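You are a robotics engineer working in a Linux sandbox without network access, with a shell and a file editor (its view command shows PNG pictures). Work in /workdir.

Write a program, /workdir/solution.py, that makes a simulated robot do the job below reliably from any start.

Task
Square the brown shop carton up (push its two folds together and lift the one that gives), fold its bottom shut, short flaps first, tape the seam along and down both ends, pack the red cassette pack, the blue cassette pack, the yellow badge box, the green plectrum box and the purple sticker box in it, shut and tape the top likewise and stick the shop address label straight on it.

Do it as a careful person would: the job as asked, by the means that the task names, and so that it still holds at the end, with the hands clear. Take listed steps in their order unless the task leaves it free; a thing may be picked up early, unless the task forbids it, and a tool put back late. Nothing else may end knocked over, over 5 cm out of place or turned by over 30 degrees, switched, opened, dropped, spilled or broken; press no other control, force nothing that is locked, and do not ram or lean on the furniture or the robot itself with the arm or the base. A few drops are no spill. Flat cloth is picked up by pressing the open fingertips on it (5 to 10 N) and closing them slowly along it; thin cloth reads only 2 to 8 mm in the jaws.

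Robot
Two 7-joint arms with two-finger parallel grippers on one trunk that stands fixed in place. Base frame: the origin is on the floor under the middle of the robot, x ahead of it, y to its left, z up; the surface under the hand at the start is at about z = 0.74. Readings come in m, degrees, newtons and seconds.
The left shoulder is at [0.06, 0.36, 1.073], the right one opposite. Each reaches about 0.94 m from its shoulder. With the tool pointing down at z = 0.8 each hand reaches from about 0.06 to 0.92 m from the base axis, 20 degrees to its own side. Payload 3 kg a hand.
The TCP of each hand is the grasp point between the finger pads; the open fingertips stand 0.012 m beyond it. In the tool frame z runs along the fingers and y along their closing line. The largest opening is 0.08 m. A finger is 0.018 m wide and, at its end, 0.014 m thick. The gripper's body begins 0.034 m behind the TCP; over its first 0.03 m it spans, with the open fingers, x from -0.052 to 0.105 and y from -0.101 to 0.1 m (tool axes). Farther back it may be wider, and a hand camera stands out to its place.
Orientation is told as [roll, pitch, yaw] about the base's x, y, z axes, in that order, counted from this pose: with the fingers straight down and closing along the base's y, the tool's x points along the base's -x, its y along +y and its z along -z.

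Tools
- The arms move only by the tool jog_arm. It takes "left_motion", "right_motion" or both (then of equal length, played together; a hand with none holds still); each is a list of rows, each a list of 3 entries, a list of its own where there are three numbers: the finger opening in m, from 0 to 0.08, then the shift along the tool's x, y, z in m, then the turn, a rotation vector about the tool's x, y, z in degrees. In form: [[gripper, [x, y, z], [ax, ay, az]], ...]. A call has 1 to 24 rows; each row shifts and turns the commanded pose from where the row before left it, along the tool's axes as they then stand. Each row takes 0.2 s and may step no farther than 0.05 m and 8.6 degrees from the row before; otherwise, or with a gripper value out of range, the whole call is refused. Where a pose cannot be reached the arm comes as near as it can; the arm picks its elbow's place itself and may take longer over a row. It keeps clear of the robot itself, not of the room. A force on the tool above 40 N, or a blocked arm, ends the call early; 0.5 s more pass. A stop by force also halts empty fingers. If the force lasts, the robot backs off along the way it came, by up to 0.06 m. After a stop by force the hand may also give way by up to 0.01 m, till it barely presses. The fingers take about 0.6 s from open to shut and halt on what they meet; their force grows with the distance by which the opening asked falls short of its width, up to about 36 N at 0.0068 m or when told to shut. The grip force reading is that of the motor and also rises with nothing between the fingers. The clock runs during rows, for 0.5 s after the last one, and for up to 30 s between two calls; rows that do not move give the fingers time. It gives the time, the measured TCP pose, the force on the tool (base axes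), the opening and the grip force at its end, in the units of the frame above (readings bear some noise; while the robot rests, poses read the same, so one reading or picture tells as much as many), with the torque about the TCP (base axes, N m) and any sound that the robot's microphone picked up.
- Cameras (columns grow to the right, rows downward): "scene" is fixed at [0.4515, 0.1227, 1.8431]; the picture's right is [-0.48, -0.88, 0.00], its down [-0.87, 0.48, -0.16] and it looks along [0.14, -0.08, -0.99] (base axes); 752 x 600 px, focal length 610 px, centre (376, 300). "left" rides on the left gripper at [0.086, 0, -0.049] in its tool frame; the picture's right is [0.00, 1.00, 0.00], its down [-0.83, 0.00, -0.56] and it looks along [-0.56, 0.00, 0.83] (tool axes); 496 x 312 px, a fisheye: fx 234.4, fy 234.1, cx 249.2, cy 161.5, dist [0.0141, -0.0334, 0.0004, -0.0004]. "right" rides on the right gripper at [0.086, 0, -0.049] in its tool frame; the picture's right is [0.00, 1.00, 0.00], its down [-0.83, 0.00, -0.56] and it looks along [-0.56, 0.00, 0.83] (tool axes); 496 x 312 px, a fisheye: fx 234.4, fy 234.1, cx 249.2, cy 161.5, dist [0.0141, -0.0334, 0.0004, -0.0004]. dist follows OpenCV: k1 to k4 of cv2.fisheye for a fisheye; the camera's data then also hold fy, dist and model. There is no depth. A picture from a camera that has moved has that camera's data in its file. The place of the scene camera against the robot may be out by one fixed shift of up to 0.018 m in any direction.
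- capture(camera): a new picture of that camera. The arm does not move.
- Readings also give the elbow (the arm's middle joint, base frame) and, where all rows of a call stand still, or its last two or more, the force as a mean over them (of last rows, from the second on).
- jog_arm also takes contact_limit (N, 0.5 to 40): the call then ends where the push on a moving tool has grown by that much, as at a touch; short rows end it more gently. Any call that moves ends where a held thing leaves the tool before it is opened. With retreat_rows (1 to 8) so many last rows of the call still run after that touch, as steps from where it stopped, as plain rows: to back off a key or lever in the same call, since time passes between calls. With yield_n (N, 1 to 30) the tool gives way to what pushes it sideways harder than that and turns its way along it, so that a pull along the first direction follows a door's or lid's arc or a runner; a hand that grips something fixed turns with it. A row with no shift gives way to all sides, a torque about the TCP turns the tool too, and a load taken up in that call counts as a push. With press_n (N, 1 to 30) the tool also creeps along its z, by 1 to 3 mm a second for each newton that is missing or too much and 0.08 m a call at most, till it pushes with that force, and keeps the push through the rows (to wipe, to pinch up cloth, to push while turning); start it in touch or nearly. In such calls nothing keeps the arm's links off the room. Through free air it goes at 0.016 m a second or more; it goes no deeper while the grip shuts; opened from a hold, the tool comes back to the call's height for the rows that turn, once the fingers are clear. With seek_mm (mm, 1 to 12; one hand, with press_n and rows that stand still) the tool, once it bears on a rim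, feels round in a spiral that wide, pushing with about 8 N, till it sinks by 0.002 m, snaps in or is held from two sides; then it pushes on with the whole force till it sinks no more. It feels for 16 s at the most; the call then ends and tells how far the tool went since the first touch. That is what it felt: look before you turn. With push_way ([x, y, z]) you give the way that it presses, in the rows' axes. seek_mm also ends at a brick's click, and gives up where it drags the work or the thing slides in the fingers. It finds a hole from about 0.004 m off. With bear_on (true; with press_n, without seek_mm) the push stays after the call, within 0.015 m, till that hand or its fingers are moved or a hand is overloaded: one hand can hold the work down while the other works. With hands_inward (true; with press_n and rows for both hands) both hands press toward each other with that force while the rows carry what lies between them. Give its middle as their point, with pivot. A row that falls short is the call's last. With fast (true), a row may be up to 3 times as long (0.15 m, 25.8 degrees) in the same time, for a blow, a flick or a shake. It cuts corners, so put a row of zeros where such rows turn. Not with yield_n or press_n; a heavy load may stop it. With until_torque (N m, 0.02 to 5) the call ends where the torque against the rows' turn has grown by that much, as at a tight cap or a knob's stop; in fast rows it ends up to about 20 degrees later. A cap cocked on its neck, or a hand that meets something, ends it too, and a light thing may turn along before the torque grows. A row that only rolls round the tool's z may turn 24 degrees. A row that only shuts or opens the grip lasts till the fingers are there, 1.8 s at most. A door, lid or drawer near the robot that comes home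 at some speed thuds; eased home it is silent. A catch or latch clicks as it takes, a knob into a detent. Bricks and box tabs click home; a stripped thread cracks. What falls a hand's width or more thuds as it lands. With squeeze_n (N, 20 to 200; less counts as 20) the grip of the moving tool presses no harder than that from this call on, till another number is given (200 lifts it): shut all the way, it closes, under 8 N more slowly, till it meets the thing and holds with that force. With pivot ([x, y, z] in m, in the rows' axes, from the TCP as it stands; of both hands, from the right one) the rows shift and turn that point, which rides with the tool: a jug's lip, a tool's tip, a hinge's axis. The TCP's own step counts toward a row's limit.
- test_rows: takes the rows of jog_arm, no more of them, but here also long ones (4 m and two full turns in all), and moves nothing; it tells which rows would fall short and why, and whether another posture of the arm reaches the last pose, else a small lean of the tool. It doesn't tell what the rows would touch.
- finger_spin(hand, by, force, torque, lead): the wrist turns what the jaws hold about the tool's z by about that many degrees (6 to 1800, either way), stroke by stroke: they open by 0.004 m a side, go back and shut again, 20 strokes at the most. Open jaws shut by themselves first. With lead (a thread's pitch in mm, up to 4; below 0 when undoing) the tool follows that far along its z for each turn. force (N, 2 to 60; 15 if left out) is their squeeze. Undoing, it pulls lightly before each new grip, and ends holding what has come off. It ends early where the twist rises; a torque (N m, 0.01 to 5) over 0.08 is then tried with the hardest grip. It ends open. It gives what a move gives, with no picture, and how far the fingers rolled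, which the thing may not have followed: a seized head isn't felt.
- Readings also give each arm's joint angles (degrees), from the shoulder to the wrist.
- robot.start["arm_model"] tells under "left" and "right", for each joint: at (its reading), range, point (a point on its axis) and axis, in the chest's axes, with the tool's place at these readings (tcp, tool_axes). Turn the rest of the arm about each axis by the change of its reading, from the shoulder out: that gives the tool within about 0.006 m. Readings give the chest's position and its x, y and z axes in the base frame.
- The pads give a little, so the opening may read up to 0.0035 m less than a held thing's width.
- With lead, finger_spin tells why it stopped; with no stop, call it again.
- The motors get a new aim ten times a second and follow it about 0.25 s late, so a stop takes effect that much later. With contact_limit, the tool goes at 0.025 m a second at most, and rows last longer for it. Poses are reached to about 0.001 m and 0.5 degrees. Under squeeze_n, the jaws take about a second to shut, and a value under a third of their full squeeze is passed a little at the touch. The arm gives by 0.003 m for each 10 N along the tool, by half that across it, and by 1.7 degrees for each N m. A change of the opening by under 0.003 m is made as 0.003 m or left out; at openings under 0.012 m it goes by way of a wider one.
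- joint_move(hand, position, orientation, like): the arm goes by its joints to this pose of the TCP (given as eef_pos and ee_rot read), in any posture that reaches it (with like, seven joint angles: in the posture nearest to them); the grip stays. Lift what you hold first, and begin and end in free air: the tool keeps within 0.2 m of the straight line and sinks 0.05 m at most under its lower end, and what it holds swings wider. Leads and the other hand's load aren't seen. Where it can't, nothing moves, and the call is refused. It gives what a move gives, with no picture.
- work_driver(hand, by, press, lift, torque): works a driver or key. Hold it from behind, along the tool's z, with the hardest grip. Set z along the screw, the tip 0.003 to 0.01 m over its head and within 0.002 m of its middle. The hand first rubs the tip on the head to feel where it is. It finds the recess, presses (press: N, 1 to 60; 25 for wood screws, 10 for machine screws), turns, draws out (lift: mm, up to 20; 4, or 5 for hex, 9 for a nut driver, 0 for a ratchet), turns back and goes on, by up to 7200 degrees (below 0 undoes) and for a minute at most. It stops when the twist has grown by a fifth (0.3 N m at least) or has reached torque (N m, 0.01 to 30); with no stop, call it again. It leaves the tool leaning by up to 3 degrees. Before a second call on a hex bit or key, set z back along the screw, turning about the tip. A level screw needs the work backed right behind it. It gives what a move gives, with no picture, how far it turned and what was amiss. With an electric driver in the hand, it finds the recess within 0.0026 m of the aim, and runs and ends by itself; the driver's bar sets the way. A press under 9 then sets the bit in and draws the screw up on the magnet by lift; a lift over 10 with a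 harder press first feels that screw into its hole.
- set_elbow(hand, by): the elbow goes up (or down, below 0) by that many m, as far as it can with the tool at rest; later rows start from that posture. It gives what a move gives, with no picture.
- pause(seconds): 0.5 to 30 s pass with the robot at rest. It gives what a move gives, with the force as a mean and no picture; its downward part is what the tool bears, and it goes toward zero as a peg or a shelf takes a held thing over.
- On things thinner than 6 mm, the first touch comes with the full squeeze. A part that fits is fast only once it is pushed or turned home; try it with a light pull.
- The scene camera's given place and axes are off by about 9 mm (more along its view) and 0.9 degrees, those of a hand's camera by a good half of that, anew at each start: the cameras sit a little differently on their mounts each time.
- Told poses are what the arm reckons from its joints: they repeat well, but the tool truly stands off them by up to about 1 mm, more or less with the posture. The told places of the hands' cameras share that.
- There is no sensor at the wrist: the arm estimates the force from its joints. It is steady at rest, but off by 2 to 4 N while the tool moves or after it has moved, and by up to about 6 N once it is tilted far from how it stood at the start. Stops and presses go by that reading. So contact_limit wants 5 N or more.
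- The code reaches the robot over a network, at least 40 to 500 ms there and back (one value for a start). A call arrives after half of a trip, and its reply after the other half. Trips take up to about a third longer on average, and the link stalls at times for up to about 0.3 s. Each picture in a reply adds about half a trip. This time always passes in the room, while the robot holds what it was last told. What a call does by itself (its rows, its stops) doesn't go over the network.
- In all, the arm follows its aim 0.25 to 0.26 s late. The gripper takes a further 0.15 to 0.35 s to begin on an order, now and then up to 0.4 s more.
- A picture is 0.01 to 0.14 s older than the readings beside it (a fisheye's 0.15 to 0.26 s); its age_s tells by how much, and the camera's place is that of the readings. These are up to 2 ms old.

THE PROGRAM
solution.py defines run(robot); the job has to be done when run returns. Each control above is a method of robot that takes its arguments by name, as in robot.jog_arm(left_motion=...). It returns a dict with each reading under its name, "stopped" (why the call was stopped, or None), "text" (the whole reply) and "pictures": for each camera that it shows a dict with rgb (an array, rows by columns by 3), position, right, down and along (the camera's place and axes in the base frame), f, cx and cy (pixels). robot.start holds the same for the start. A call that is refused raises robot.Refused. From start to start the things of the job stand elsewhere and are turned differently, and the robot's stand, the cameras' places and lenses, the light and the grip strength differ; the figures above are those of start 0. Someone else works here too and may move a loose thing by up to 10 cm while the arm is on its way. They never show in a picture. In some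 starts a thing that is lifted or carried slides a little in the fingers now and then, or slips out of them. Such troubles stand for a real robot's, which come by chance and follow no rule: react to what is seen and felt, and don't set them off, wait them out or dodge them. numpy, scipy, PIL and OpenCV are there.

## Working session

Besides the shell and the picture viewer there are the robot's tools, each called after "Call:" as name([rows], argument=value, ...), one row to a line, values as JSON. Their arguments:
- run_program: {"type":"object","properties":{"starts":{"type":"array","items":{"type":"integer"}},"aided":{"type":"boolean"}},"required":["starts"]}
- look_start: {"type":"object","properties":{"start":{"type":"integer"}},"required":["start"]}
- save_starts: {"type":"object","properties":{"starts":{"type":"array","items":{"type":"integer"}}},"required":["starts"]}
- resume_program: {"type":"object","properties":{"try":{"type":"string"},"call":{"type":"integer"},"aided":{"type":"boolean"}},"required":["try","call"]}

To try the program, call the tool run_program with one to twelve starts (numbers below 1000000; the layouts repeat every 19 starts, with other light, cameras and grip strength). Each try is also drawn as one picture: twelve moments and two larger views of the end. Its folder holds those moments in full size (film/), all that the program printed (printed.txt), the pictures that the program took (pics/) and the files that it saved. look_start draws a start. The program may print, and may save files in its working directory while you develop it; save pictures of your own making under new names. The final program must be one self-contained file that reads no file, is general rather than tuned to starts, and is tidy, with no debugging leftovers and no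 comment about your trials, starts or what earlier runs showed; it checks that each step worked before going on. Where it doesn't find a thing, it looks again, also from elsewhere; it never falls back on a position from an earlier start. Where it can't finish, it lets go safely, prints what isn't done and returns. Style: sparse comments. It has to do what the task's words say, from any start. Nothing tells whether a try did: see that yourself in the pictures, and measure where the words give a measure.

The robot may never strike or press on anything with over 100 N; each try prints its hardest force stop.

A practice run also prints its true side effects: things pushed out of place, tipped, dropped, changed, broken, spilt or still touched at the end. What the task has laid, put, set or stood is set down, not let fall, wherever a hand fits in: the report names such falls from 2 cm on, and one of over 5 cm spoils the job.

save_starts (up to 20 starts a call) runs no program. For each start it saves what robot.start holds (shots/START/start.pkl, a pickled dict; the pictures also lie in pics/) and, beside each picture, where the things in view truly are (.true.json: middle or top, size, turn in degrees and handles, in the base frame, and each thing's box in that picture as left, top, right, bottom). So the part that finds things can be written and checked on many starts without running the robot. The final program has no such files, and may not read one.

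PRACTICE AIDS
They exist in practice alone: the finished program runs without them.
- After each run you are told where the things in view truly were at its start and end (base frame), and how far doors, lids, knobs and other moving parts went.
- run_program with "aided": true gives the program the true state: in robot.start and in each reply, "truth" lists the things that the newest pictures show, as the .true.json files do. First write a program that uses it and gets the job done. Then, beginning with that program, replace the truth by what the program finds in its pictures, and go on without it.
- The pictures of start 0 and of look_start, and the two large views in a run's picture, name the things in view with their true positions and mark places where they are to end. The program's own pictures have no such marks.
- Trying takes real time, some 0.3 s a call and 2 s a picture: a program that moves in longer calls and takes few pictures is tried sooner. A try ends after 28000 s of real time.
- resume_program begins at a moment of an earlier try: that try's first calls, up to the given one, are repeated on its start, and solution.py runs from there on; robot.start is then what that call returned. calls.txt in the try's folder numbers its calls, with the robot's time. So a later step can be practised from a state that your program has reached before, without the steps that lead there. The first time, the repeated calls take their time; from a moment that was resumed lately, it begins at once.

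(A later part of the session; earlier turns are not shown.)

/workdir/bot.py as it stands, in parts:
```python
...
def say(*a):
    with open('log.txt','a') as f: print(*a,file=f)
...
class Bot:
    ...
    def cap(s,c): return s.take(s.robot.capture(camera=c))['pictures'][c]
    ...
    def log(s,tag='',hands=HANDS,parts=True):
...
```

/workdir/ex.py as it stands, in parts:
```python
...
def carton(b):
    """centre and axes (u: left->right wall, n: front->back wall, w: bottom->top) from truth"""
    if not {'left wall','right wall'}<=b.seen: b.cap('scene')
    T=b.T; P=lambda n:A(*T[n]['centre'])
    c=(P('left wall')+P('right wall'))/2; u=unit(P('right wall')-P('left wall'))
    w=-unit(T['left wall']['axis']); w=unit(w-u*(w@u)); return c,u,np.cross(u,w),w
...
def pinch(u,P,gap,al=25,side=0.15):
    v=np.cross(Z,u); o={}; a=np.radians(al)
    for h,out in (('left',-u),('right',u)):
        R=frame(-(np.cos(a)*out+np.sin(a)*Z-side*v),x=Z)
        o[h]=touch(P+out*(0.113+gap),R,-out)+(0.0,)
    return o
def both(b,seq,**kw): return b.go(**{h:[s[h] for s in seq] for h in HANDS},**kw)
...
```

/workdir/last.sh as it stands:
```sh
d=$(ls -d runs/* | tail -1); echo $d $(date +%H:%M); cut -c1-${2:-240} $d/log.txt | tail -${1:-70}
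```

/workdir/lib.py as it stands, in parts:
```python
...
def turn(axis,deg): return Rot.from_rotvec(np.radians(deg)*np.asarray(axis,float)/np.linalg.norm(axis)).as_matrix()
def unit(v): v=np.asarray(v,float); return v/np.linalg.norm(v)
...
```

```bash
cd /workdir; cat lib.py; cat bot.py; cat ex.py
```

```text
import numpy as np, cv2, json, pickle, os
from scipy.spatial.transform import Rotation as Rot
R0=np.diag([-1.,1,-1])
A=lambda *v: np.array(v,float)
X,Y,Z=np.eye(3)
def rot(r,p=None,y=None):
    if p is not None: r=[r,p,y]
    return Rot.from_euler('xyz',r,degrees=True).as_matrix()@R0
def rpy(R): return Rot.from_matrix(R@R0).as_euler('xyz',degrees=True)
def turn(axis,deg): return Rot.from_rotvec(np.radians(deg)*np.asarray(axis,float)/np.linalg.norm(axis)).as_matrix()
def unit(v): v=np.asarray(v,float); return v/np.linalg.norm(v)
def frame(z,x=None,y=None):
    z=unit(z)
    if x is not None:
        y=unit(np.cross(z,x))
    x=unit(np.cross(y,z)); return np.column_stack([x,np.cross(z,x),z])
def project(cam,P):
    P=np.asarray(P,float); M=np.array([cam['right'],cam['down'],cam['along']])
    q=(P-cam['position'])@M.T
    if cam.get('model')=='fisheye':
        r=np.hypot(q[...,0],q[...,1])+1e-12; t=np.arctan2(r,q[...,2]); k=cam['dist']; t2=t*t
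        d=t*(1+t2*(k[0]+t2*(k[1]+t2*(k[2]+t2*k[3]))))
        d=np.where(t>1.3,10,d)
        return np.stack([cam['cx']+cam['f']*d*q[...,0]/r,cam['cy']+cam['fy']*d*q[...,1]/r],-1)
    z=np.maximum(q[...,2],1e-3)
    return np.stack([cam['cx']+cam['f']*q[...,0]/z,cam['cy']+cam['f']*q[...,1]/z],-1)
def ray(cam,uv):
    uv=np.asarray(uv,float); M=np.array([cam['right'],cam['down'],cam['along']])
    a=(uv[...,0]-cam['cx'])/cam['f']; b=(uv[...,1]-cam['cy'])/cam.get('fy',cam['f'])
    if cam.get('model')=='fisheye':
        d=np.hypot(a,b)+1e-12; t=d.copy(); k=cam['dist']
        for _ in range(12):
            t2=t*t; t=d/(1+t2*(k[0]+t2*(k[1]+t2*(k[2]+t2*k[3]))))
        q=np.stack([np.sin(t)*a/d,np.sin(t)*b/d,np.cos(t)],-1)
    else:
        q=np.stack([a,b,np.ones_like(a)],-1); q/=np.linalg.norm(q,axis=-1,keepdims=True)
    return q@M
def onplane(cam,uv,z):
    d=ray(cam,uv); return cam['position']+d*((z-cam['position'][2])/d[...,2])[...,None]
def ortho(cam,o,u,v,w,h,res):
    g=np.asarray(o)+np.arange(int(w/res))[None,:,None]*res*np.asarray(u)+np.arange(int(h/res))[:,None,None]*res*np.asarray(v)
    m=project(cam,g).astype(np.float32)
    return cv2.remap(cam['rgb'],m[...,0],m[...,1],cv2.INTER_CUBIC)
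def loadpic(f):
    f=f.rsplit('.',1)[0] if f.endswith(('.png','.json')) else f
    c=json.load(open(f+'.json'))
    for k in ['position','right','down','along']: c[k]=np.array(c[k])
    c['rgb']=cv2.imread(f+'.png')[...,::-1].copy(); return c
def save(f,rgb): cv2.imwrite(f,np.ascontiguousarray(rgb[...,::-1]))
from lib import *
HANDS=('left','right')
def say(*a):
    with open('log.txt','a') as f: print(*a,file=f)
class Abort(Exception): pass
class Bot:
    strict=True
    def __init__(s,robot):
        s.robot=robot; s.T={}; s.take(robot.start); s.g={h:min(0.08,s.r[h+'_width']) for h in HANDS}
        s.cmd={h:(s.p(h),s.R(h)) for h in HANDS}
    def take(s,r):
        if 'left_eef_pos' in r: s.r=r
        s.seen=set()
        for t in r.get('truth',[]):
            n=t['name'].replace('brown shop carton ','').replace('brown shop ',''); s.T[n]=t; s.seen.add(n)
        return r
    def p(s,h): return np.array(s.r[h+'_eef_pos'])
    def R(s,h): return rot(s.r[h+'_ee_rot'])
    def F(s,h): return np.array(s.r[h+'_force'])
    def cap(s,c): return s.take(s.robot.capture(camera=c))['pictures'][c]
    def jm(s,h,p,R,like=None):
        kw={} if like is None else {'like':[float(v) for v in like]}
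        r=s.take(s.robot.joint_move(hand=h,position=[float(v) for v in p],orientation=[float(v) for v in rpy(R)],**kw))
        s.cmd[h]=(s.p(h),s.R(h)) if r['stopped'] else (np.array(p,float),R); return r
    def pause(s,t): return s.take(s.robot.pause(seconds=t))
    def go(s,left=None,right=None,step=0.03,deg=7,tail=0,**kw):
        """waypoints (p,R[,g]); both lists of equal length"""
        W={h:([w] if isinstance(w,tuple) else w) for h,w in (('left',left),('right',right)) if w is not None}
        cur={h:s.cmd[h] for h in W}; path={h:[] for h in W}
        for k in range(len(next(iter(W.values())))):
            n=1; tg={}
            for h in W:
                w=W[h][k]; p=cur[h][0] if w[0] is None else np.asarray(w[0],float); R=cur[h][1] if w[1] is None else w[1]
                if len(w)>2: s.g[h]=w[2]
                rv=Rot.from_matrix(cur[h][1].T@R).as_rotvec(); tg[h]=(p,R,rv)
                n=max(n,int(np.ceil(np.linalg.norm(p-cur[h][0])/step-0.05)),int(np.ceil(np.degrees(np.linalg.norm(rv))/deg-0.05)))
            for h in W:
                p,R,rv=tg[h]
                for i in range(1,n+1):
                    path[h].append((cur[h][0]+(p-cur[h][0])*i/n,cur[h][1]@Rot.from_rotvec(rv*i/n).as_matrix(),s.g[h]))
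                cur[h]=(p,R)
        for h in W: path[h]+=[path[h][-1]]*tail
        N=len(next(iter(path.values()))); m=int(np.ceil(N/np.ceil(N/24)))
        for i in range(0,N,m):
            args={}
            for h in W:
                p0,Rp=s.cmd[h]; rows=[]
                for p,R,g in path[h][i:i+m]:
                    d=Rp.T@(p-p0); rv=np.degrees(Rot.from_matrix(Rp.T@R).as_rotvec())
                    d*=min(1,0.0495/(np.linalg.norm(d)+1e-9)); rv*=min(1,8.5/(np.linalg.norm(rv)+1e-9))
                    rows.append([float(g),[float(v) for v in d],[float(v) for v in rv]])
                    p0=p0+Rp@d; Rp=Rp@Rot.from_rotvec(np.radians(rv)).as_matrix()
                args[h+'_motion']=rows; s.cmd[h]=(p0,Rp)
            r=s.take(s.robot.jog_arm(**args,**kw))
            if r['stopped']:
                say('   STOP',r['stopped'][:110])
                for h in W: s.cmd[h]=(s.p(h),s.R(h))
                if 'contact_limit' not in kw and s.strict: s.log('abort'); raise Abort()
                return r
            for h in W:
                e=np.linalg.norm(s.p(h)-path[h][min(N,i+m)-1][0])
                if e>0.004+0.0005*np.linalg.norm(s.F(h)) or 'press_n' in kw or 'yield_n' in kw:
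                    say('   off',h,round(e,4),[l for l in r['text'].split('\n') if 'short' in l]); s.cmd[h]=(s.p(h),s.R(h))
                    if s.strict and e>0.012 and 'press_n' not in kw: s.log('abort'); say(s.r[h+'_joint angles']); raise Abort()
        return r
    def extra(s):
        keys=('time','eef_pos','ee_rot','force','torque','width','joint angles','elbow','chest','joints allow','stops so far','stopped in')
        return [l for l in s.r['text'].split('\n') if not any(k in l.split(':')[0] for k in keys)]
    def log(s,tag='',hands=HANDS,parts=True):
        o=f"{s.r['time']:.1f} {tag}"
        for h in hands: o+=f" |{h[0].upper()} "+','.join(f'{v*1000:.0f}' for v in s.p(h))+' F'+','.join(f'{v:.0f}' for v in s.F(h))+f" w{s.r[h+'_width']*1000:.0f}"
        if parts:
            ab=lambda n:''.join(w[0] for w in n.split()[:2]).upper()
            o+=' | '+' '.join(f"{ab(n)}{t['now']:.0f}" for n,t in sorted(s.T.items()) if 'now' in t and n in s.seen)
            if 'inside' in s.seen: t=s.T['inside']; o+=f" in{t['top']} {t['yaw']}"
        say(o,*s.extra())
from bot import *
I=np.interp
def carton(b):
    """centre and axes (u: left->right wall, n: front->back wall, w: bottom->top) from truth"""
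    if not {'left wall','right wall'}<=b.seen: b.cap('scene')
    T=b.T; P=lambda n:A(*T[n]['centre'])
    c=(P('left wall')+P('right wall'))/2; u=unit(P('right wall')-P('left wall'))
    w=-unit(T['left wall']['axis']); w=unit(w-u*(w@u)); return c,u,np.cross(u,w),w
def flaps(b,end='bottom'):
    return ' '.join(f"{k[0].upper()}{b.T.get(k+' '+end+' flap',{'now':-99})['now']:.0f}{'' if k+' '+end+' flap' in b.seen else '?'}" for k in ('left','right','front','back'))
TIP=np.array([[x,y,0.012] for x in (-0.009,0.009) for y in (-0.012,0.012)])
def touch(P,R,into):
    """TCP pose that puts the foremost corner of the shut fingers at P"""
    k=np.argmax(TIP@R.T@into); return P-R@TIP[k],R
def pinch(u,P,gap,al=25,side=0.15):
    v=np.cross(Z,u); o={}; a=np.radians(al)
    for h,out in (('left',-u),('right',u)):
        R=frame(-(np.cos(a)*out+np.sin(a)*Z-side*v),x=Z)
        o[h]=touch(P+out*(0.113+gap),R,-out)+(0.0,)
    return o
def both(b,seq,**kw): return b.go(**{h:[s[h] for s in seq] for h in HANDS},**kw)
def side_hand(out,al,e=None,ro=0):
    """pointing inward along -out, al below level, camera up, the finger on side e raised by roll ro"""
    a=np.radians(al); R=frame(-(np.cos(a)*out+np.sin(a)*Z),x=Z)
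    if ro: R=turn(np.cross(e,R[:,0])*1.0,ro)@R
    return R
def finger(R,w,f):
    """tip corners, from the TCP, of the finger on side f"""
    s=np.sign(R[:,1]@f)
    return np.array([R@A(x,s*(w/2+y),0.012) for x in (-0.009,0.009) for y in (0,0.0135)])
ROL=A(-0.1755,-0.0335,0.003)
def gun_pose(P,u,phi):
    """right TCP pose with the roller's centre at P, travel along -u, handle leaning phi to the leading side"""
    a=np.radians(phi); R=frame(np.cross(Z,u),x=Z*np.cos(a)-u*np.sin(a)); return P-R@ROL,R
def grab_gun(b):
    t=b.T['red tape gun']; a=np.radians(t['yaw']); s=A(np.cos(a),np.sin(a),0); l=np.cross(Z,s); c=A(*t['centre']); c[2]=0.74
    G=c-0.034*s-0.017*l+0.029*Z; R=frame(-Z,x=-s)
    b.go(right=[(G+0.1*Z,R,0.04),(G,R)]); b.go(right=(G,R,0.0),tail=8); b.log('grip',['right'],False)
    b.go(right=(G+0.25*Z,R),step=0.02); return G,R
def flat(b,z=0.869):
    c,u,n,w=carton(b); u[2]=0; u=unit(u); c[2]=z; return c,u,np.cross(Z,u)
def flat(b,z=0.869):
    t=b.T['carton']; a=np.radians(t['yaw']); u=A(np.cos(a),np.sin(a),0); v=np.cross(Z,u); c=A(*t['centre'])
    k=b.T['back wall']; s=np.sign((A(*k['centre'])-c)@v)
    c=(c+A(*k['centre']))/2 if 'back wall' in b.seen else c+0.0815*s*v
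    c[2]=z; return c,u,v
```

```bash
cd /workdir; cat solution.py; echo -------; cat runs/015_start17/solution.py; echo ------; cat runs/022_start17/solution.py; echo -----; cat runs/031_start17/solution.py
```

```text
import sys; sys.path.insert(0,'/workdir')
from ex import *
def run(robot):
    b=Bot(robot)
    b.go(left=(A(0.48,0.3,1.0),rot(0,10,0)),right=(A(0.5,-0.2,1.0),rot(0,20,0)),step=0.045);b.cap('right')
    t=b.T['inside']; a=np.radians(t['yaw']); u=A(np.cos(a),np.sin(a),0); v=np.cross(Z,u); c=A(*t['top'])+0.042*v; c[2]=0.74
    L0=c-0.11*u
    def poses(th,d,dz=0):
        t=np.radians(th); sh=0.16*(1-np.cos(np.radians(min(th,84))))
        L=L0+sh*u
        RL=turn(v,-I(th,[45,80],[0,32]))@frame(-Z,x=-u); RR=turn(v,-I(th,[20,80],[0,48]))@frame(-Z,x=u)
        tl=np.radians(I(th,[45,80],[0,32]))
        pl=L+(d-0.003*np.sin(t))*u+(I(th,[5,24,45,70],[0.0012,0.003,0.003,0.003])+0.018*np.sin(tl))*Z-RL@A(-0.009,0,0.012)
        K=L+u*(0.22+0.16*np.cos(t)-d)+Z*(0.003+0.16*np.sin(t)+0.003*np.sin(t)+dz)
        pr=K-RR@A(-0.009,0,I(th,[2,45,80],[0.005,0.003,0.002]))
        return (pl,RL),(pr,RR)
    l,r=poses(2,-0.01)
    b.go(left=(l[0]+0.1*Z,l[1],0.03),right=(r[0]+0.1*Z,r[1],0.03),step=0.045,deg=8)
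    b.go(left=l,right=r)
    l,r=poses(2,0.011); b.go(left=l,right=r,step=0.004,tail=1); b.log('squeeze')
    for seq in [[(5,0.011),(10,0.007),(16,0.005),(24,0.003)],[(35,0.003),(45,0.002),(55,0.002)],[(60,0.002),(65,0.001),(70,0.001),(75,0.001),(80,0.001),(84,0.001)]]:
        P=[poses(*s) for s in seq]
        b.go(left=[p[0] for p in P],right=[p[1] for p in P],step=0.008,deg=4); b.log(f'th{seq[-1][0]}')
    b.go(right=poses(86,0,-0.002)[1],left=(b.cmd['left'][0]-0.03*u,None),step=0.008)
    b.go(left=(b.cmd['left'][0]-0.1*u+0.12*Z,None))
    b.go(right=[poses(x,0,-0.002)[1] for x in np.arange(90,136,5)],step=0.01); b.log('top',['right'])
    b.go(right=[poses(x,0,-0.002)[1] for x in np.arange(130,89,-5)],step=0.01)
    b.go(right=(b.cmd['right'][0]+0.05*u+0.05*Z,None),step=0.01); b.cap('scene'); b.cap('left'); b.log('off',['right'])
    c,u,n,v=carton(b); c[2]=0.823; u[2]=0; u=unit(u); v=np.cross(Z,u)
    P=c-0.025*v
    H=pinch(u,P+0.2*Z,0.06)
    for h,q in zip(HANDS,([-10,-12,22,152,95,60,46],[10,-12,-22,152,70,60,46])): b.jm(h,*H[h][:2],like=q)
    both(b,[H,pinch(u,P,0.03)]); both(b,[pinch(u,P,-0.003)],step=0.003,tail=2); b.log('sq',parts=False)
    def held(a,dz,gap=-0.003):
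        M=turn(u,-a); t=np.radians(a); C=c.copy(); C[2]=0.74+0.128*np.sin(t)+0.083*np.cos(t)+dz
        return {h:(C+M@(p-c),M@R,g) for h,(p,R,g) in pinch(u,P,gap).items()}
    for a,dz in [(0,0.03),(0,0.08),(0,0.13),(0,0.18),(30,0.1),(60,0.05),(90,0.02),(60,0.05),(30,0.1),(0,0.15),(0,0.01)]:
        both(b,[held(a,dz)],step=0.012,deg=4); b.cap('left'); b.log(f'a{a} {dz}',parts=False); say('  ',b.T['left wall']['centre'],b.T['left wall']['axis'],b.T['left wall']['now'])
-------
import sys; sys.path.insert(0,'/workdir')
from bot import *
def run(robot):
    b=Bot(robot)
    b.go(left=(A(0.48,0.3,1.0),rot(0,10,0)),right=(A(0.5,-0.2,1.0),rot(0,20,0)),step=0.045);b.cap('right')
    def fr():
        t=b.T['inside']; a=np.radians(t['yaw']); u=A(np.cos(a),np.sin(a),0); v=np.cross(Z,u); c=A(*t['top'])+0.042*v; c[2]=0.74
        return c,u,v
    c,u,v=fr()
    L0=c-0.11*u
    I=np.interp
    def poses(th,d,dz=0):
        t=np.radians(th); sh=0.16*(1-np.cos(np.radians(min(th,84))))
        L=L0+sh*u
        RL=turn(v,-I(th,[45,80],[0,32]))@frame(-Z,x=-u); RR=turn(v,-I(th,[20,80],[0,48]))@frame(-Z,x=u)
        tl=np.radians(I(th,[45,80],[0,32]))
        pl=L+(d-0.003*np.sin(t))*u+(I(th,[5,24,45,70],[0.0012,0.003,0.003,0.003])+0.018*np.sin(tl))*Z-RL@A(-0.009,0,0.012)
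        K=L+u*(0.22+0.16*np.cos(t)-d)+Z*(0.003+0.16*np.sin(t)+0.003*np.sin(t)+dz)
        pr=K-RR@A(-0.009,0,I(th,[2,45,80],[0.005,0.003,0.002]))
        return (pl,RL),(pr,RR)
    l,r=poses(2,-0.01); say(l[1][:,2],poses(75,0)[0][1][:,2],poses(75,0)[1][1][:,2])
    b.go(left=(l[0]+0.1*Z,l[1],0.03),right=(r[0]+0.1*Z,r[1],0.03),step=0.045,deg=8)
    b.go(left=l,right=r); b.cap('scene')
    l,r=poses(2,0.011); b.go(left=l,right=r,step=0.004,tail=1); b.log('squeeze')
    for seq in [[(5,0.011),(10,0.007),(16,0.005),(24,0.003)],[(35,0.003),(45,0.002),(55,0.002)],[(60,0.002),(65,0.001)],[(70,0.001),(75,0.001)],[(80,0.001),(84,0.001)]]:
        P=[poses(*s) for s in seq]
        b.go(left=[p[0] for p in P],right=[p[1] for p in P],step=0.008,deg=4); b.log(f'th{seq[-1][0]}')
    b.go(right=poses(86,0,-0.002)[1],left=(b.cmd['left'][0]-0.03*u,None),step=0.008); b.log('left away')
    b.go(left=(b.cmd['left'][0]-0.1*u+0.12*Z,None)); b.cap('left'); b.cap('scene')
    for top in [135,150,165]:
        for a in range(90,top,15):
            b.go(right=[poses(x,0,-0.002)[1] for x in np.arange(a+5,a+16,5)],step=0.01)
            b.log(f'th{a+15}',['right'])
        for a in range(top,90,-15):
            b.go(right=[poses(x,0,-0.002)[1] for x in np.arange(a-5,a-16,-5)],step=0.01)
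            b.log(f'back{a-15}',['right'])
    b.go(right=(b.cmd['right'][0]+0.05*u+0.05*Z,None),step=0.01); b.log('off',['right'])
    b.pause(20); b.log('wait',['right']); b.cap('scene')
------
import sys; sys.path.insert(0,'/workdir')
from ex import *
def run(robot):
    b=Bot(robot); b.cap('scene')
    c,u,n,v=carton(b); say(c,u,n,v)
    c[2]=0.823; u[2]=0; u=unit(u); v=np.cross(Z,u)
    P=c-0.025*v
    H=pinch(u,P+0.2*Z,0.06)
    for h in HANDS: b.jm(h,*H[h][:2]); say(b.r[h+'_joint angles'])
    both(b,[H,pinch(u,P,0.03)]); b.cap('left'); b.cap('right'); both(b,[pinch(u,P,0.002)],step=0.01); b.log('near')
    both(b,[pinch(u,P,-0.003)],step=0.002,tail=2); b.log('sq',parts=False)
    def held(a,dz,gap=-0.003):
        M=turn(u,-a); t=np.radians(a); C=c.copy(); C[2]=0.74+0.128*np.sin(t)+0.083*np.cos(t)+dz
        return {h:(C+M@(p-c),M@R,g) for h,(p,R,g) in pinch(u,P,gap).items()}
    for a in range(0,91,15):
        both(b,[held(a,0.02)],step=0.01,deg=4); b.cap('left');b.log(f'a{a}',parts=False); say(np.round(carton(b),2).tolist())
    both(b,[held(90,0.001)],step=0.005,tail=2); b.log('down'); say(np.round(carton(b),2).tolist(),b.r['left_joint angles'],b.r['right_joint angles'])
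    both(b,[held(90,0.001,0.03)],step=0.008); b.log('open')
    both(b,[held(90,0.1,0.1)]); b.cap('left'); b.log('end'); say(np.round(carton(b),3).tolist())
-----
import sys; sys.path.insert(0,'/workdir')
from ex import *
def run(robot):
    b=Bot(robot)
    c,u,n,w=carton(b); u[2]=0; u=unit(u); v=np.cross(Z,u); c[2]=0.869
    e=-v
    def strad(h,phi,w=0.08,ro=36,lift=0.0,back=0.0):
        out=u if h=='right' else -u; a=np.radians(phi); R=side_hand(out,15,e,ro); nn=out*np.cos(a)+Z*np.sin(a)
        r=I(phi,[0,90],[0.04,0.022])
        P=c+0.11*out+0.044*Z+r*(Z*np.cos(a)-out*np.sin(a))+(0.003+lift-0.004*np.sin(a)**4)*nn
        K=finger(R,w,-e); k=K[np.argmin(K@nn)]; p=P-k
        p=p+e*(0.026-(p+K.mean(0)-c)@e)
        return p+back*out,R,w
    two=lambda *a,**k:{h:strad(h,*a,**k) for h in HANDS}
    st=lambda t:(b.log(t,parts=False),say('   ',flaps(b),np.round(carton(b)[0],3),np.round(carton(b)[1],2)))
    both(b,[two(0,lift=0.05),two(0,lift=0.004)]); st('ready')
    for a0,a1 in [(0,45),(45,92)]:
        both(b,[two(x) for x in np.linspace(a0,a1,7)],step=0.006,tail=2); st(f'at{a1}')
    for ro,w in [(42,0.066),(48,0.054),(54,0.043),(58,0.033),(60,0.024),(60,0.016)]:
        both(b,[two(92,w,ro)],deg=3,tail=2); st(f'w{w:.3f}')
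    b.cap('left'); b.cap('scene')
    def leave(h):
        b.go(**{h:[strad(h,92,x,60) for x in (0.022,0.028,0.034)]},tail=2); st('opened')
        b.go(**{h:strad(h,92,0.034,60,lift=0.008)},step=0.005); st('lifted')
        b.go(**{h:strad(h,92,0.034,60,lift=0.008,back=0.07)},step=0.01); st('out')
    leave('left')
    c1=carton(b)[0]; c1[2]=0.869
    R=turn(v,0)@frame(-Z+0.1*u,x=-u)
    def hold(be,up=0.0,out=0.0,r=0.066,at=0.02):
        a=np.radians(be); nn=v*np.cos(a)+Z*np.sin(a)
        P=c1+at*u+0.08*v+0.048*Z+r*(Z*np.cos(a)-v*np.sin(a))+(0.003+out)*nn
        w=min(0.08,2*((P-c1)@v))
        return P-R@A(0,0,0.012)-v*w/2+up*Z,R,w
    b.go(left=(b.cmd['left'][0]+0.12*Z-0.03*u,None))
    b.jm('left',hold(0,0.1,0.01)[0]-0.08*u,R); say(b.r['left_joint angles'])
    b.go(left=[hold(0,0.05,0.01)]); b.cap('left'); st('over')
    b.go(left=[hold(0,0,0.01)],step=0.01); st('behind')
    for a0,a1 in [(0,20),(20,40),(40,60)]:
        b.go(left=[hold(x) for x in np.linspace(a0,a1,5)],step=0.006,tail=2); st(f'far{a1}')
    leave('right')
    for a0,a1 in [(60,75),(75,90),(90,94)]:
        b.go(left=[hold(x) for x in np.linspace(a0,a1,4)],step=0.006,tail=2); st(f'both{a1}')
    b.cap('right')
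```

```bash
cd /workdir; for r in 032 033 041 043 045 046; do echo ---- $r; cat runs/${r}_start17/solution.py; done; cat kin.py
```

```text
---- 032
import sys; sys.path.insert(0,'/workdir')
from ex import *
def run(robot):
    b=Bot(robot); b.cap('scene')
    c,u,v=flat(b)
    st=lambda t:(b.log(t,parts=False),say('   ',flaps(b),np.round(carton(b)[0],3),np.round(carton(b)[1],2)))
    def hold(be,R,at,up=0.0,out=0.0,r=0.066):
        a=np.radians(be); nn=v*np.cos(a)+Z*np.sin(a)
        P=c+at*u+0.08*v+0.048*Z+r*(Z*np.cos(a)-v*np.sin(a))+(0.003+out)*nn
        w=min(0.08,2*((P-c)@v))
        return P-R@A(0.009,0,0.012)-v*w/2+up*Z,R,w
    p,R=b.cmd['left']
    b.go(left=[(p+0.02*Z,R,0.04),(p+0.04*Z,R,0.07),(p+0.08*Z,R,0.08)],step=0.005); st('free')
    c,u,v=flat(b)
    R=frame(-Z+0.5*u,x=-u)
    b.go(left=[hold(38,R,-0.075,0.05),hold(38,R,-0.075)]); st('round'); say(b.r['left_joint angles'])
    b.go(left=[hold(x,R,-0.075) for x in np.linspace(45,92,8)],step=0.006,tail=2); st('shut')
    b.go(left=hold(92,R,-0.075,-0.004),tail=2); st('press')
    b.go(right=(b.cmd['right'][0]+0.1*u+0.1*Z,None,0.08))
    b.jm('right',A(0.42,-0.4,1.0),rot(0,20,0)); b.cap('right')
    grab_gun(b)
    c,u,v=flat(b)
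    b.go(right=gun_pose(c+0.2*u+0.03*Z,u,-20),step=0.02,deg=5); b.log('gun'); say(b.r['right_joint angles'])
    b.cap('left'); b.cap('scene')
---- 033
import sys; sys.path.insert(0,'/workdir')
from ex import *
import ast
def run(robot):
    b=Bot(robot); say(list(b.T)); b.cap('scene'); say(list(b.T))
    if 'red tape gun' not in b.T: b.T['red tape gun']=ast.literal_eval(open('/workdir/runs/017_start17/log.txt').readline())
    grab_gun(b)
    c,u,v=flat(b)
    b.go(right=gun_pose(c+0.2*u+0.03*Z,u,-20),step=0.02,deg=5); b.log('gun'); say(b.r['right_joint angles'])
    b.cap('left'); b.cap('scene')
---- 041
import sys; sys.path.insert(0,'/workdir')
from ex import *
def run(robot):
    b=Bot(robot); b.g['right']=0.0; b.cmd['left']=(b.cmd['left'][0]-0.0099*Z,b.cmd['left'][1])
    st=lambda t:(b.log(t,parts=False),say('   ',b.T['carton']['centre'],b.T['carton']['yaw'],b.r['right_wrist_torque']))
    c,u,v=flat(b)
    G=lambda s,h,phi:gun_pose(c+s*u+h*Z,u,phi)
    ph=8
    b.jm('right',*G(0.135,0.1,ph),like=[20,-42,3,164,-146,37,-34])
    b.go(right=[G(0.135,0.0,ph)],step=0.02)
    b.go(right=[G(0.120,0.0,ph),G(0.120,0.051,ph)]+[G(0.113+r*np.cos(a),0.051+r*np.sin(a),ph) for a,r in zip(np.radians([30,60,90]),[0.008,0.009,0.009])]+[G(0.045,0.060,ph)],step=0.008,tail=2); st('top')
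    p,R=b.cmd['left']; RV=frame(-Z,x=-u); park=c-0.42*u+0.33*Z+0.05*v
    b.go(left=[(p+0.03*Z,R),(p+0.08*Z-0.2*u,RV),(park,RV,0.07)],step=0.03); st('left away')
    for s,ph in [(0.0,25),(-0.05,45),(-0.1,55)]:
        b.go(right=G(s,0.060,ph),step=0.01,deg=3,tail=2); st(f's{s}')
    top=c+0.063*Z+0.06*u
    b.go(left=[(top+0.27*Z+0.03*v,RV),(top+0.008*Z,RV)]); st('over'); say(b.r['left_joint angles'],b.r['left_elbow'],b.r['right_joint angles'])
    b.go(left=(top-0.008*Z,RV),step=0.004,tail=2); st('hold')
    b.go(right=[G(-0.113+r*np.cos(a),0.051+r*np.sin(a),55) for a,r in zip(np.radians([90,120,150,180]),[0.009,0.009,0.008,0.008])],step=0.004,tail=2); st('corner')
    for h in [0.025,0.0]:
        b.go(right=G(-0.121,h,55),step=0.01,tail=2); st(f'h{h}')
    for ph in [48,42,38,34,30,26]:
        b.go(right=G(-0.123,0.0,ph),step=0.005,deg=3,tail=2); st(f'ph{ph}')
        if 'snap' in b.r['text']: break
    b.go(right=G(-0.16,0.0,50),step=0.01); st('off')
    b.go(left=[(top+0.27*Z+0.03*v,RV),(park,RV)]); st('parked')
    b.go(right=[G(-0.16,0.12,45),G(0.1,0.12,20)]); st('back')
    b.go(left=[(c-0.22*u+0.02*Z+0.12*v,frame(u-0.9*v-0.1*Z,x=Z))]); b.cap('left')
---- 043
import sys; sys.path.insert(0,'/workdir')
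from ex import *
def run(robot):
    b=Bot(robot); b.g['right']=0.0; b.cmd['left']=(b.cmd['left'][0]-0.007*Z,b.cmd['left'][1])
    st=lambda t:(b.log(t,parts=False),say('   ',b.r['right_force'],b.r['right_wrist_torque'],b.r['right_joint angles']))
    c=A(0.459,-0.076,0.869); a=np.radians(-87); u=A(np.cos(a),np.sin(a),0); v=np.cross(Z,u)
    G=lambda s,h,phi:gun_pose(c+s*u+h*Z,u,phi)
    p,R=b.cmd['right']; P=p+R@ROL; c=P+0.1*u-0.06*Z; say(c)
    RV=frame(-Z,x=-u); park=c-0.42*u+0.33*Z+0.05*v;top=c+0.063*Z+0.06*u
    b.go(right=[G(-0.113+r*np.cos(a),0.051+r*np.sin(a),ph) for a,r,ph in zip(np.radians([90,120,150,180]),[0.009,0.009,0.008,0.007],[58,62,66,70])],step=0.004,tail=2); st('corner')
    for h in [0.035,0.02,0.005,-0.005]:
        b.go(right=G(-0.120,h,70),step=0.01,tail=2); st(f'h{h}')
    for ph in [62,55,48,42,38,34]:
        b.go(right=G(-0.121,-0.005,ph),step=0.005,deg=3,tail=2); st(f'ph{ph}')
        if 'snap' in b.r['text']: break
    b.go(right=G(-0.16,0.0,50),step=0.01); st('off')
    b.go(left=[(top+0.27*Z+0.03*v,RV),(park,RV)]); st('parked')
    b.go(right=[G(-0.16,0.12,45),G(0.1,0.12,20)]); st('back')
    b.go(left=[(c-0.22*u+0.02*Z+0.12*v,frame(u-0.9*v-0.1*Z,x=Z))]); cam=b.cap('left')
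    im=ortho(cam,c-0.113*u+0.1*v+0.08*Z,-v,-Z,0.2,0.2,0.0004)
    for h in range(0,12): cv2.line(im,(0,int((0.029+h*0.01)/0.0004)),(20,int((0.029+h*0.01)/0.0004)),(255,255,0))
    save('/workdir/v/a.png',im)
---- 045
import sys; sys.path.insert(0,'/workdir')
from ex import *
def run(robot):
    b=Bot(robot); b.g['right']=0.0
    # gun home
    a=np.radians(29); s=A(np.cos(a),np.sin(a),0); l=np.cross(Z,s); c=A(0.621,-0.437,0.74)
    G=c-0.034*s-0.017*l+0.029*Z; R=frame(-Z,x=-s)
    b.jm('right',G+0.25*Z,R); say(b.r['right_joint angles'])
    b.go(right=[(G+0.02*Z,R)]); b.go(right=[(G-0.002*Z,R)],step=0.004,tail=2); b.log('down',parts=False)
    b.go(right=(G,R,0.04),tail=4); b.go(right=(G+0.2*Z,R)); b.cap('right'); say(b.T['red tape gun'])
    b.go(left=(b.cmd['left'][0]+0.2*Z,None))
    b.jm('left',A(0.5,0.3,1.05),rot(0,10,0)); b.cap('left'); say(b.T['address label'] if 'address label' in b.T else b.T.keys())
    L=A(0.677,0.302,0.815); a=np.radians(-74); x=A(np.cos(a),np.sin(a),0); f=np.cross(Z,x)
    b.go(left=(L-0.12*f+0.06*Z,frame(f-1.2*Z,x=Z))); b.cap('left')
    b.go(left=(L-0.15*f+0.02*Z,frame(f-0.3*Z,x=Z))); b.cap('left')
    b.go(left=(L-0.15*f+0.15*Z,frame(f-0.6*Z,x=Z)))
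    b.go(left=(L-0.06*f-0.14*x+0.04*Z,frame(x+0.2*f-0.2*Z,x=Z))); b.cap('left')
    say([t for n,t in b.T.items() if 'label' in n])
---- 046
import sys; sys.path.insert(0,'/workdir')
from ex import *
def run(robot):
    b=Bot(robot); b.g['right']=0.04
    c=A(0.459,-0.0795,0.869); a=np.radians(-87); u=A(np.cos(a),np.sin(a),0); v=np.cross(Z,u)
    def hands(P,roll,gap):
        M=turn(u,-roll)
        return {h:(P+M@(p-P),M@R,g) for h,(p,R,g) in pinch(u,P,gap,side=0.1).items()}
    def J(): say('   ',b.r['left_joint angles'],b.r['left_elbow'],b.r['right_joint angles'])
    def flip(c0,off,r0,r1,c1):
        both(b,[hands(c0+off,r0,0.03)]); both(b,[hands(c0+off,r0,-0.003)],step=0.004,tail=2); b.log('sq',parts=False); J()
        seq=[hands(c0+off+0.02*Z,r0,-0.003)]
        for t in np.linspace(0,1,13):
            C=c0+(c1-c0)*t+Z*(0.02+0.04*np.sin(np.pi*t)); seq.append(hands(C+turn(u,-(r1-r0)*t)@off,r0+(r1-r0)*t,-0.003))
        both(b,seq,step=0.012,deg=4); b.log('turned',parts=False); J()
        P=c1+turn(u,r0-r1)@off
        both(b,[hands(P+0.001*Z,r1,-0.003)],step=0.005,tail=2); b.log('down',parts=False)
        both(b,[hands(P+0.001*Z,r1,0.03)],step=0.008); b.cap('scene'); say(np.round(carton(b),3).tolist())
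    b.go(left=(b.cmd['left'][0]+0.15*Z+0.05*Y,None,0.0))
    H=hands(c+0.15*Z,0,0.06)
    for h in HANDS: b.jm(h,*H[h][:2]); J()
    both(b,[hands(c+0.1*Z,75,0.04)]); J()
    cl=A(c[0],c[1],0.823)
    flip(c,0.01*Z,75,-15,cl)
    both(b,[hands(cl+0.05*Z,-15,0.03),hands(cl+0.06*Z,75,0.03)])
    cu=A(c[0],c[1],0.7905)
    flip(cl,0.05*Z+0.02*v,75,-15,cu)
    both(b,[hands(cu+0.2*Z,0,0.05)]); b.cap('scene'); b.log('end')
    # short flaps outward
    c,_,_,_=carton(b)
    def inner(h,ang,up=0,gap=0,r=0.062):
        out=u if h=='right' else -u; a=np.radians(ang); nn=-out*np.cos(a)+Z*np.sin(a)
        R=frame(-Z-out*np.interp(ang,[0,60,110],[0.1,0.1,-0.3]),x=out)
        P=c+0.11*out+0.044*Z+r*(Z*np.cos(a)+out*np.sin(a))+gap*nn
        p,R=touch(P,R,-nn); return p+up*Z,R,0.0
    two=lambda *a,**k:{h:inner(h,*a,**k) for h in HANDS}
    both(b,[two(0,0.1,0.01)]); J(); both(b,[two(0,0,0.01)])
    for a0,a1 in [(0,30),(30,60),(60,90),(90,105)]:
        both(b,[two(x) for x in np.linspace(a0,a1,5)],step=0.008,tail=2); b.cap('scene'); b.log(f'a{a1}')
    both(b,[two(x) for x in np.linspace(105,40,8)]+[two(40,0.1)],step=0.012); b.cap('scene'); b.log('rel')
from lib import *
def rod(a,t):
    K=np.array([[0,-a[2],a[1]],[a[2],0,-a[0]],[-a[1],a[0],0]]); return np.eye(3)+np.sin(t)*K+(1-np.cos(t))*K@K
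class Arm:
    def __init__(s,start,h):
        m=start['arm_model'][h]; C=np.array(start['chest axes']).T; o=np.array(start['chest position'])
        s.q0=np.radians(m['at']); s.lim=np.radians(m['range']); s.pt=np.array(m['point'])@C.T+o
        s.ax=np.array([unit(a) for a in m['axis']])@C.T; s.tcp=C@m['tcp']+o; s.R=C@np.array(m['tool_axes']).T; s.h=h
    def fk(s,q):
        M=np.eye(3); t=np.zeros(3); P=[];Ax=[]
        for i in range(7):
            p=M@s.pt[i]+t; a=M@s.ax[i]; P.append(p); Ax.append(a)
            Q=rod(a,q[i]-s.q0[i]); M=Q@M; t=Q@(t-p)+p
        return M@s.tcp+t,M@s.R,np.array(P),np.array(Ax)
    def ik(s,p,R,q,n=40,push=0.0,pref=None):
        q=np.array(q,float); mid=s.lim.mean(1); half=(s.lim[:,1]-s.lim[:,0])/2
        for it in range(n):
            t,M,P,Ax=s.fk(q); e=np.r_[p-t,0.3*Rot.from_matrix(R@M.T).as_rotvec()]; err=np.linalg.norm(e)
            if err<3e-4 and (not push or it>n-8): break
            J=np.vstack([np.cross(Ax,t-P).T,0.3*Ax.T]); Ji=J.T@np.linalg.inv(J@J.T+1e-4*np.eye(6))
            dq=Ji@e
            if push and it<n-10:
                g=-((q-mid)/half)**7/half*push
                if pref is not None: g=g+0.1*(pref-q)
                dq+=(np.eye(7)-Ji@J)@g
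            q=np.clip(q+dq*min(1,0.4/np.abs(dq).max()),*s.lim.T)
        return q,err
    def margin(s,q): return np.degrees(np.minimum(q-s.lim[:,0],s.lim[:,1]-q))
    def track(s,poses,q=None,push=0.3):
        q=s.q0 if q is None else q; out=[]; p0,R0=s.fk(q)[:2]
        for w in poses:
            rv=Rot.from_matrix(R0.T@w[1]).as_rotvec(); n=int(max(np.linalg.norm(w[0]-p0)/0.06,np.linalg.norm(rv)/0.25))+1
            for i in range(1,n+1):
                q,e=s.ik(p0+(w[0]-p0)*i/n,R0@Rot.from_rotvec(rv*i/n).as_matrix(),q,n=24,push=push)
            p0,R0=w[:2]; out.append((q,e))
        return out
    def show(s,poses,q=None):
        for q,e in s.track(poses,q):
            m=s.margin(q); print(s.h,np.degrees(q).round().astype(int),'err %.0f'%(e*1000),'margin j%d %.0f'%(m.argmin()+1,m.min()),'elbow',s.fk(q)[2][3].round(2))
        return q
def arms(k=17):
    s=pickle.load(open(f'/workdir/shots/{k}/start.pkl','rb')); return {h:Arm(s,h) for h in ('left','right')}
```

View /workdir/start0/pics/000_scene.png

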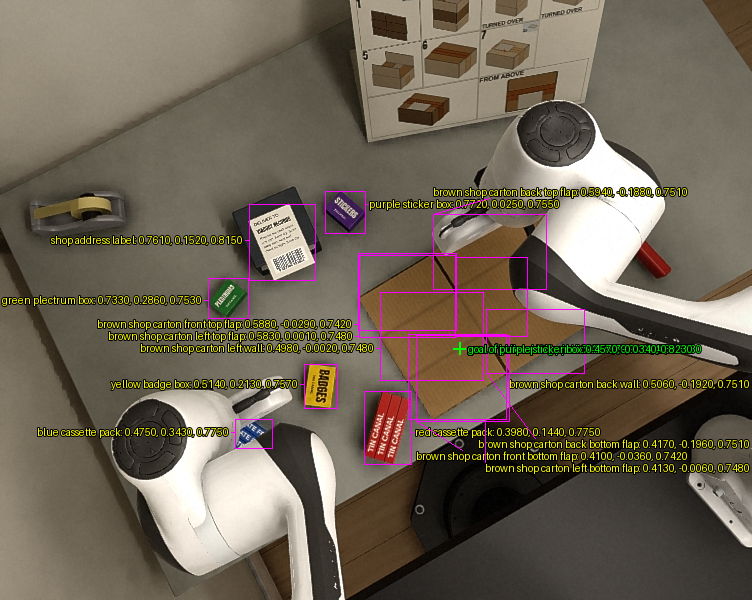

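```bash
cd /workdir
cat > solution.py <<'E'
import sys; sys.path.insert(0,'/workdir')
from ex import *
LIKE={'left':[-10,-12,22,152,95,60,46],'right':[10,-12,-22,152,70,60,46]}
def run(robot):
    b=Bot(robot); b.g['right']=0.0
    def J(): say('   ',b.r['left_joint angles'],b.r['right_joint angles'])
    def state():
        b.cap('left'); b.cap('right'); c,u,n,w=carton(b); say('  state',c.round(3),u.round(2),w.round(2),b.T['left wall']['now']); u[2]=0; return c,unit(u),w
    c=A(0.459,-0.0795,0.869); a=np.radians(-87); u=A(np.cos(a),np.sin(a),0); w=-Z
    def hands(P,roll,gap,u):
        M=turn(u,-roll)
        return {h:(P+M@(p-P),M@R,g) for h,(p,R,g) in pinch(u,P,gap,side=0.1).items()}
    def flip(c,u,w):
        v=np.cross(Z,u); w=-Z if w[2]<-0.7 else v; n=np.cross(u,w)
        K=np.array([a*n+e*w for a in (-0.083,0.083) for e in (-0.051,0.128)])
        c=c.copy(); c[2]=0.74-K[:,2].min()
        off=0.01*Z if w[2]<-0.7 else 0.045*Z+0.02*v
        both(b,[hands(c+off+0.1*Z,75,0.04,u),hands(c+off,75,0.03,u)]); both(b,[hands(c+off,75,-0.003,u)],step=0.004,tail=2); b.log('sq',parts=False); J()
        def at(t,dz,gap=-0.003):
            M=turn(u,90*t); C=c.copy(); C[2]=0.74+dz-(K@M.T)[:,2].min(); return hands(C+M@off,75-90*t,gap,u)
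        both(b,[at(0,0.004)]+[at(t,0.006) for t in np.linspace(0,1,19)]+[at(1,0.001)],step=0.012,deg=5.1,tail=2); b.log('turned',parts=False); J()
        both(b,[at(1,0.001,0.03)],step=0.008); both(b,[at(1,0.12,0.08)])
    both(b,[hands(c+0.15*Z,0,0.06,u)])
    for k in range(5):
        flip(c,u,w); c,u,w=state()
        if w[2]>0.9: break
    b.cap('scene'); b.log('end')
E
sed -n 140,147p runs/047_start17/calls.txt | cut -c1-200
```

```text
140 268.8 s jog_arm
141 270.8 s jog_arm
142 270.9 s capture
143 272.7 s jog_arm
144 275.0 s joint_move
145 278.7 s joint_move
146 281.5 s jog_arm
147 282.9 s jog_arm
```

Call:
resume_program(try="047_start17", call=145, aided=true)

```text
start 17: the program ran to its end; ended at 342 s after 30 calls; force stops 0; side effects: none; picture: runs/056_start17/film.png
truly, at the start (base frame, m): brown shop carton middle [0.472, 0.066, 0.742], turned -92.0 degrees; red cassette pack middle [0.381, 0.33, 0.775], turned -93.0 degrees; brown shop carton inside top [0.43, 0.068, 0.823], turned -92.0 degrees; blue cassette pack middle [0.549, 0.438, 0.775], turned 129.0 degrees; yellow badge box middle [0.57, 0.323, 0.757], turned 136.0 degrees; green plectrum box middle [0.79, -0.01, 0.753], turned 125.0 degrees; purple sticker box middle [0.768, -0.171, 0.755], turned -30.0 degrees; shop address label middle [0.677, 0.302, 0.815], turned -74.0 degrees; brown shop carton back top flap middle [0.555, -0.097, 0.751], turned to 0.0 degrees (shut 90.0, open 0.0); brown shop carton back wall middle [0.466, -0.094, 0.751], turned to 178.0 degrees (shut 90.0, open 0.0); brown shop carton right top flap middle [0.55, -0.127, 0.745], turned to -0.0 degrees (shut 90.0, open 0.0); brown shop carton right wall middle [0.465, -0.124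, 0.745], turned to 2.0 degrees (shut 90.0, open 0.0); brown shop carton front top flap middle [0.561, 0.063, 0.742], turned to 0.0 degrees (shut 90.0, open 0.0); brown shop carton left top flap middle [0.558, 0.093, 0.748], turned to 0.0 degrees (shut 90.0, open 0.0); brown shop carton left wall middle [0.473, 0.096, 0.748], turned to 2.0 degrees (shut 90.0, open 0.0); brown shop carton back bottom flap middle [0.377, -0.09, 0.751], turned to 0.0 degrees (shut 90.0, open 0.0)
truly, at the end (base frame, m): brown shop carton middle [0.547, -0.069, 0.79], turned -84.0 degrees; red cassette pack middle [0.381, 0.33, 0.775], turned -93.0 degrees; blue cassette pack middle [0.549, 0.438, 0.775], turned 129.0 degrees; green plectrum box middle [0.79, -0.01, 0.753], turned 125.0 degrees; purple sticker box middle [0.768, -0.171, 0.755], turned -30.0 degrees; shop address label middle [0.677, 0.302, 0.815], turned -74.0 degrees; brown shop carton left top flap middle [0.454, 0.031, 0.875], turned to -0.0 degrees (shut 90.0, open 0.0); brown shop carton right top flap middle [0.478, -0.191, 0.875], turned to 0.4 degrees (shut 90.0, open 0.0); brown shop carton left wall middle [0.454, 0.031, 0.79], turned to 87.8 degrees (shut 90.0, open 0.0); brown shop carton right wall middle [0.478, -0.192, 0.79], turned to 87.8 degrees (shut 90.0, open 0.0); brown shop carton back top flap middle [0.386, -0.092, 0.879], turned to 0.9 degrees (shut 90.0, open 0.0); brown shop carton left bottom flap middle [0.46, -0.01, 0.746], turned to 89.9 degrees (shut 90.0, open 0.0); brown shop carton right bottom flap middle [0.472, -0.151, 0.746], turned to 89.9 degrees (shut 90.0, open 0.0); brown shop carton front top flap middle [0.546, -0.069, 0.879], turned to 0.7 degrees (shut 90.0, open 0.0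); brown shop carton back wall middle [0.385, -0.092, 0.79], turned to 92.2 degrees (shut 90.0, open 0.0); red tape gun middle [0.622, -0.436, 0.769], turned 29.0 degrees
truly, parts that move: brown shop carton back top flap turns from 90 (shut) to 0 (open) degrees: 0 at the start, 0 to 1.6 on the way, 0.9 at the end; brown shop carton back wall turns from 90 (shut) to 0 (open) degrees: 178 at the start, 92.2 to 178 on the way, 92.2 at the end; brown shop carton right top flap turns from 90 (shut) to 0 (open) degrees: -0 at the start, -0 to 0.4 on the way, 0.4 at the end; brown shop carton right wall turns from 90 (shut) to 0 (open) degrees: 2 at the start, 2 to 87.8 on the way, 87.8 at the end; brown shop carton front top flap turns from 90 (shut) to 0 (open) degrees: 0 at the start, 0 to 0.7 on the way, 0.7 at the end; brown shop carton left top flap turns from 90 (shut) to 0 (open) degrees: 0 at the start, 0 to 0.1 on the way, -0 at the end; brown shop carton left wall turns from 90 (shut) to 0 (open) degrees: 2 at the start, 2 to 87.8 on the way, 87.8 at the end; brown shop carton back bottom flap turns from 90 (shut) to 0 (open) degrees: 0 at the start, 0 to 90.2 on the way, 90.2 at the end
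```

```bash
cd /workdir; ./last.sh
```

```text
runs/056_start17 00:50
286.4 sq |L 452,48,866 F-5,7,2 w0 |R 466,-208,867 F0,-6,-0 w0
    [-3.3, 29.6, 20.3, 130.3, 76.5, 71.8, 102.4] [21.9, 32.7, -26.3, 125.4, 66.4, 100.6, 95.1]
291.6 turned |L 453,48,824 F-2,6,9 w0 |R 467,-209,824 F1,-7,7 w0
    [3.5, 24.3, 21.8, 142.5, 123.9, 51.7, -8.5] [24.9, 23.5, -24.5, 145.7, 98.2, 74.9, -1.2]
  state [ 0.456 -0.08   0.869] [ 0.08 -1.    0.  ] [-0.  0. -1.] 87.8
302.0 sq |L 444,47,867 F-5,6,3 w0 |R 467,-209,867 F2,-5,-1 w0
    [-2.4, 28.3, 19.8, 132.5, 79.3, 71.4, 101.0] [22.7, 33.9, -27.2, 123.8, 65.4, 102.4, 94.7]
307.3 turned |L 446,47,824 F-3,6,10 w0 |R 468,-209,824 F1,-6,4 w0
    [5.5, 23.3, 20.7, 144.0, 127.8, 52.5, -10.0] [25.2, 24.1, -25.1, 144.8, 96.2, 75.7, -1.1]
  state [ 0.472 -0.08   0.869] [ 0.1  -0.99  0.  ] [-0.  0. -1.] 87.8
317.5 sq |L 456,47,867 F-4,6,2 w0 |R 484,-209,866 F0,-5,1 w0
    [0.9, 28.5, 16.1, 131.0, 80.9, 72.8, 101.6] [22.0, 36.0, -26.8, 120.0, 65.4, 103.8, 95.8]
322.7 turned |L 457,48,822 F-3,6,2 w0 |R 485,-209,824 F1,-4,2 w0
    [8.9, 23.7, 17.1, 142.7, 128.8, 53.0, -8.6] [23.9, 25.6, -24.1, 141.6, 95.0, 75.7, 0.5]
  state [ 0.468 -0.081  0.824] [ 0.11 -0.99  0.  ] [ 0.99  0.11 -0.  ] 87.8
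333.0 sq |L 471,49,857 F-6,4,2 w0 |R 501,-208,857 F1,-3,2 w0
    [3.3, 30.9, 13.0, 128.1, 81.0, 73.7, 101.6] [21.7, 39.6, -26.7, 115.4, 66.0, 105.2, 96.3]
338.2 turned |L 417,43,811 F-2,6,3 w0 |R 447,-214,812 F2,-5,1 w0
    [13.3, 23.3, 15.4, 147.5, 134.6, 56.5, -13.1] [25.7, 25.7, -26.3, 146.4, 95.4, 77.4, -4.2]
  state [ 0.466 -0.08   0.79 ] [ 0.11 -0.99  0.  ] [-0.  0.  1.] 87.8
341.4 end |L 409,125,930 F-2,2,3 w0 |R 456,-295,930 F1,-2,0 w0 | BT1 BW92 FT1 LB90 LT-0 LW88 RB90 RT0 RW88
```

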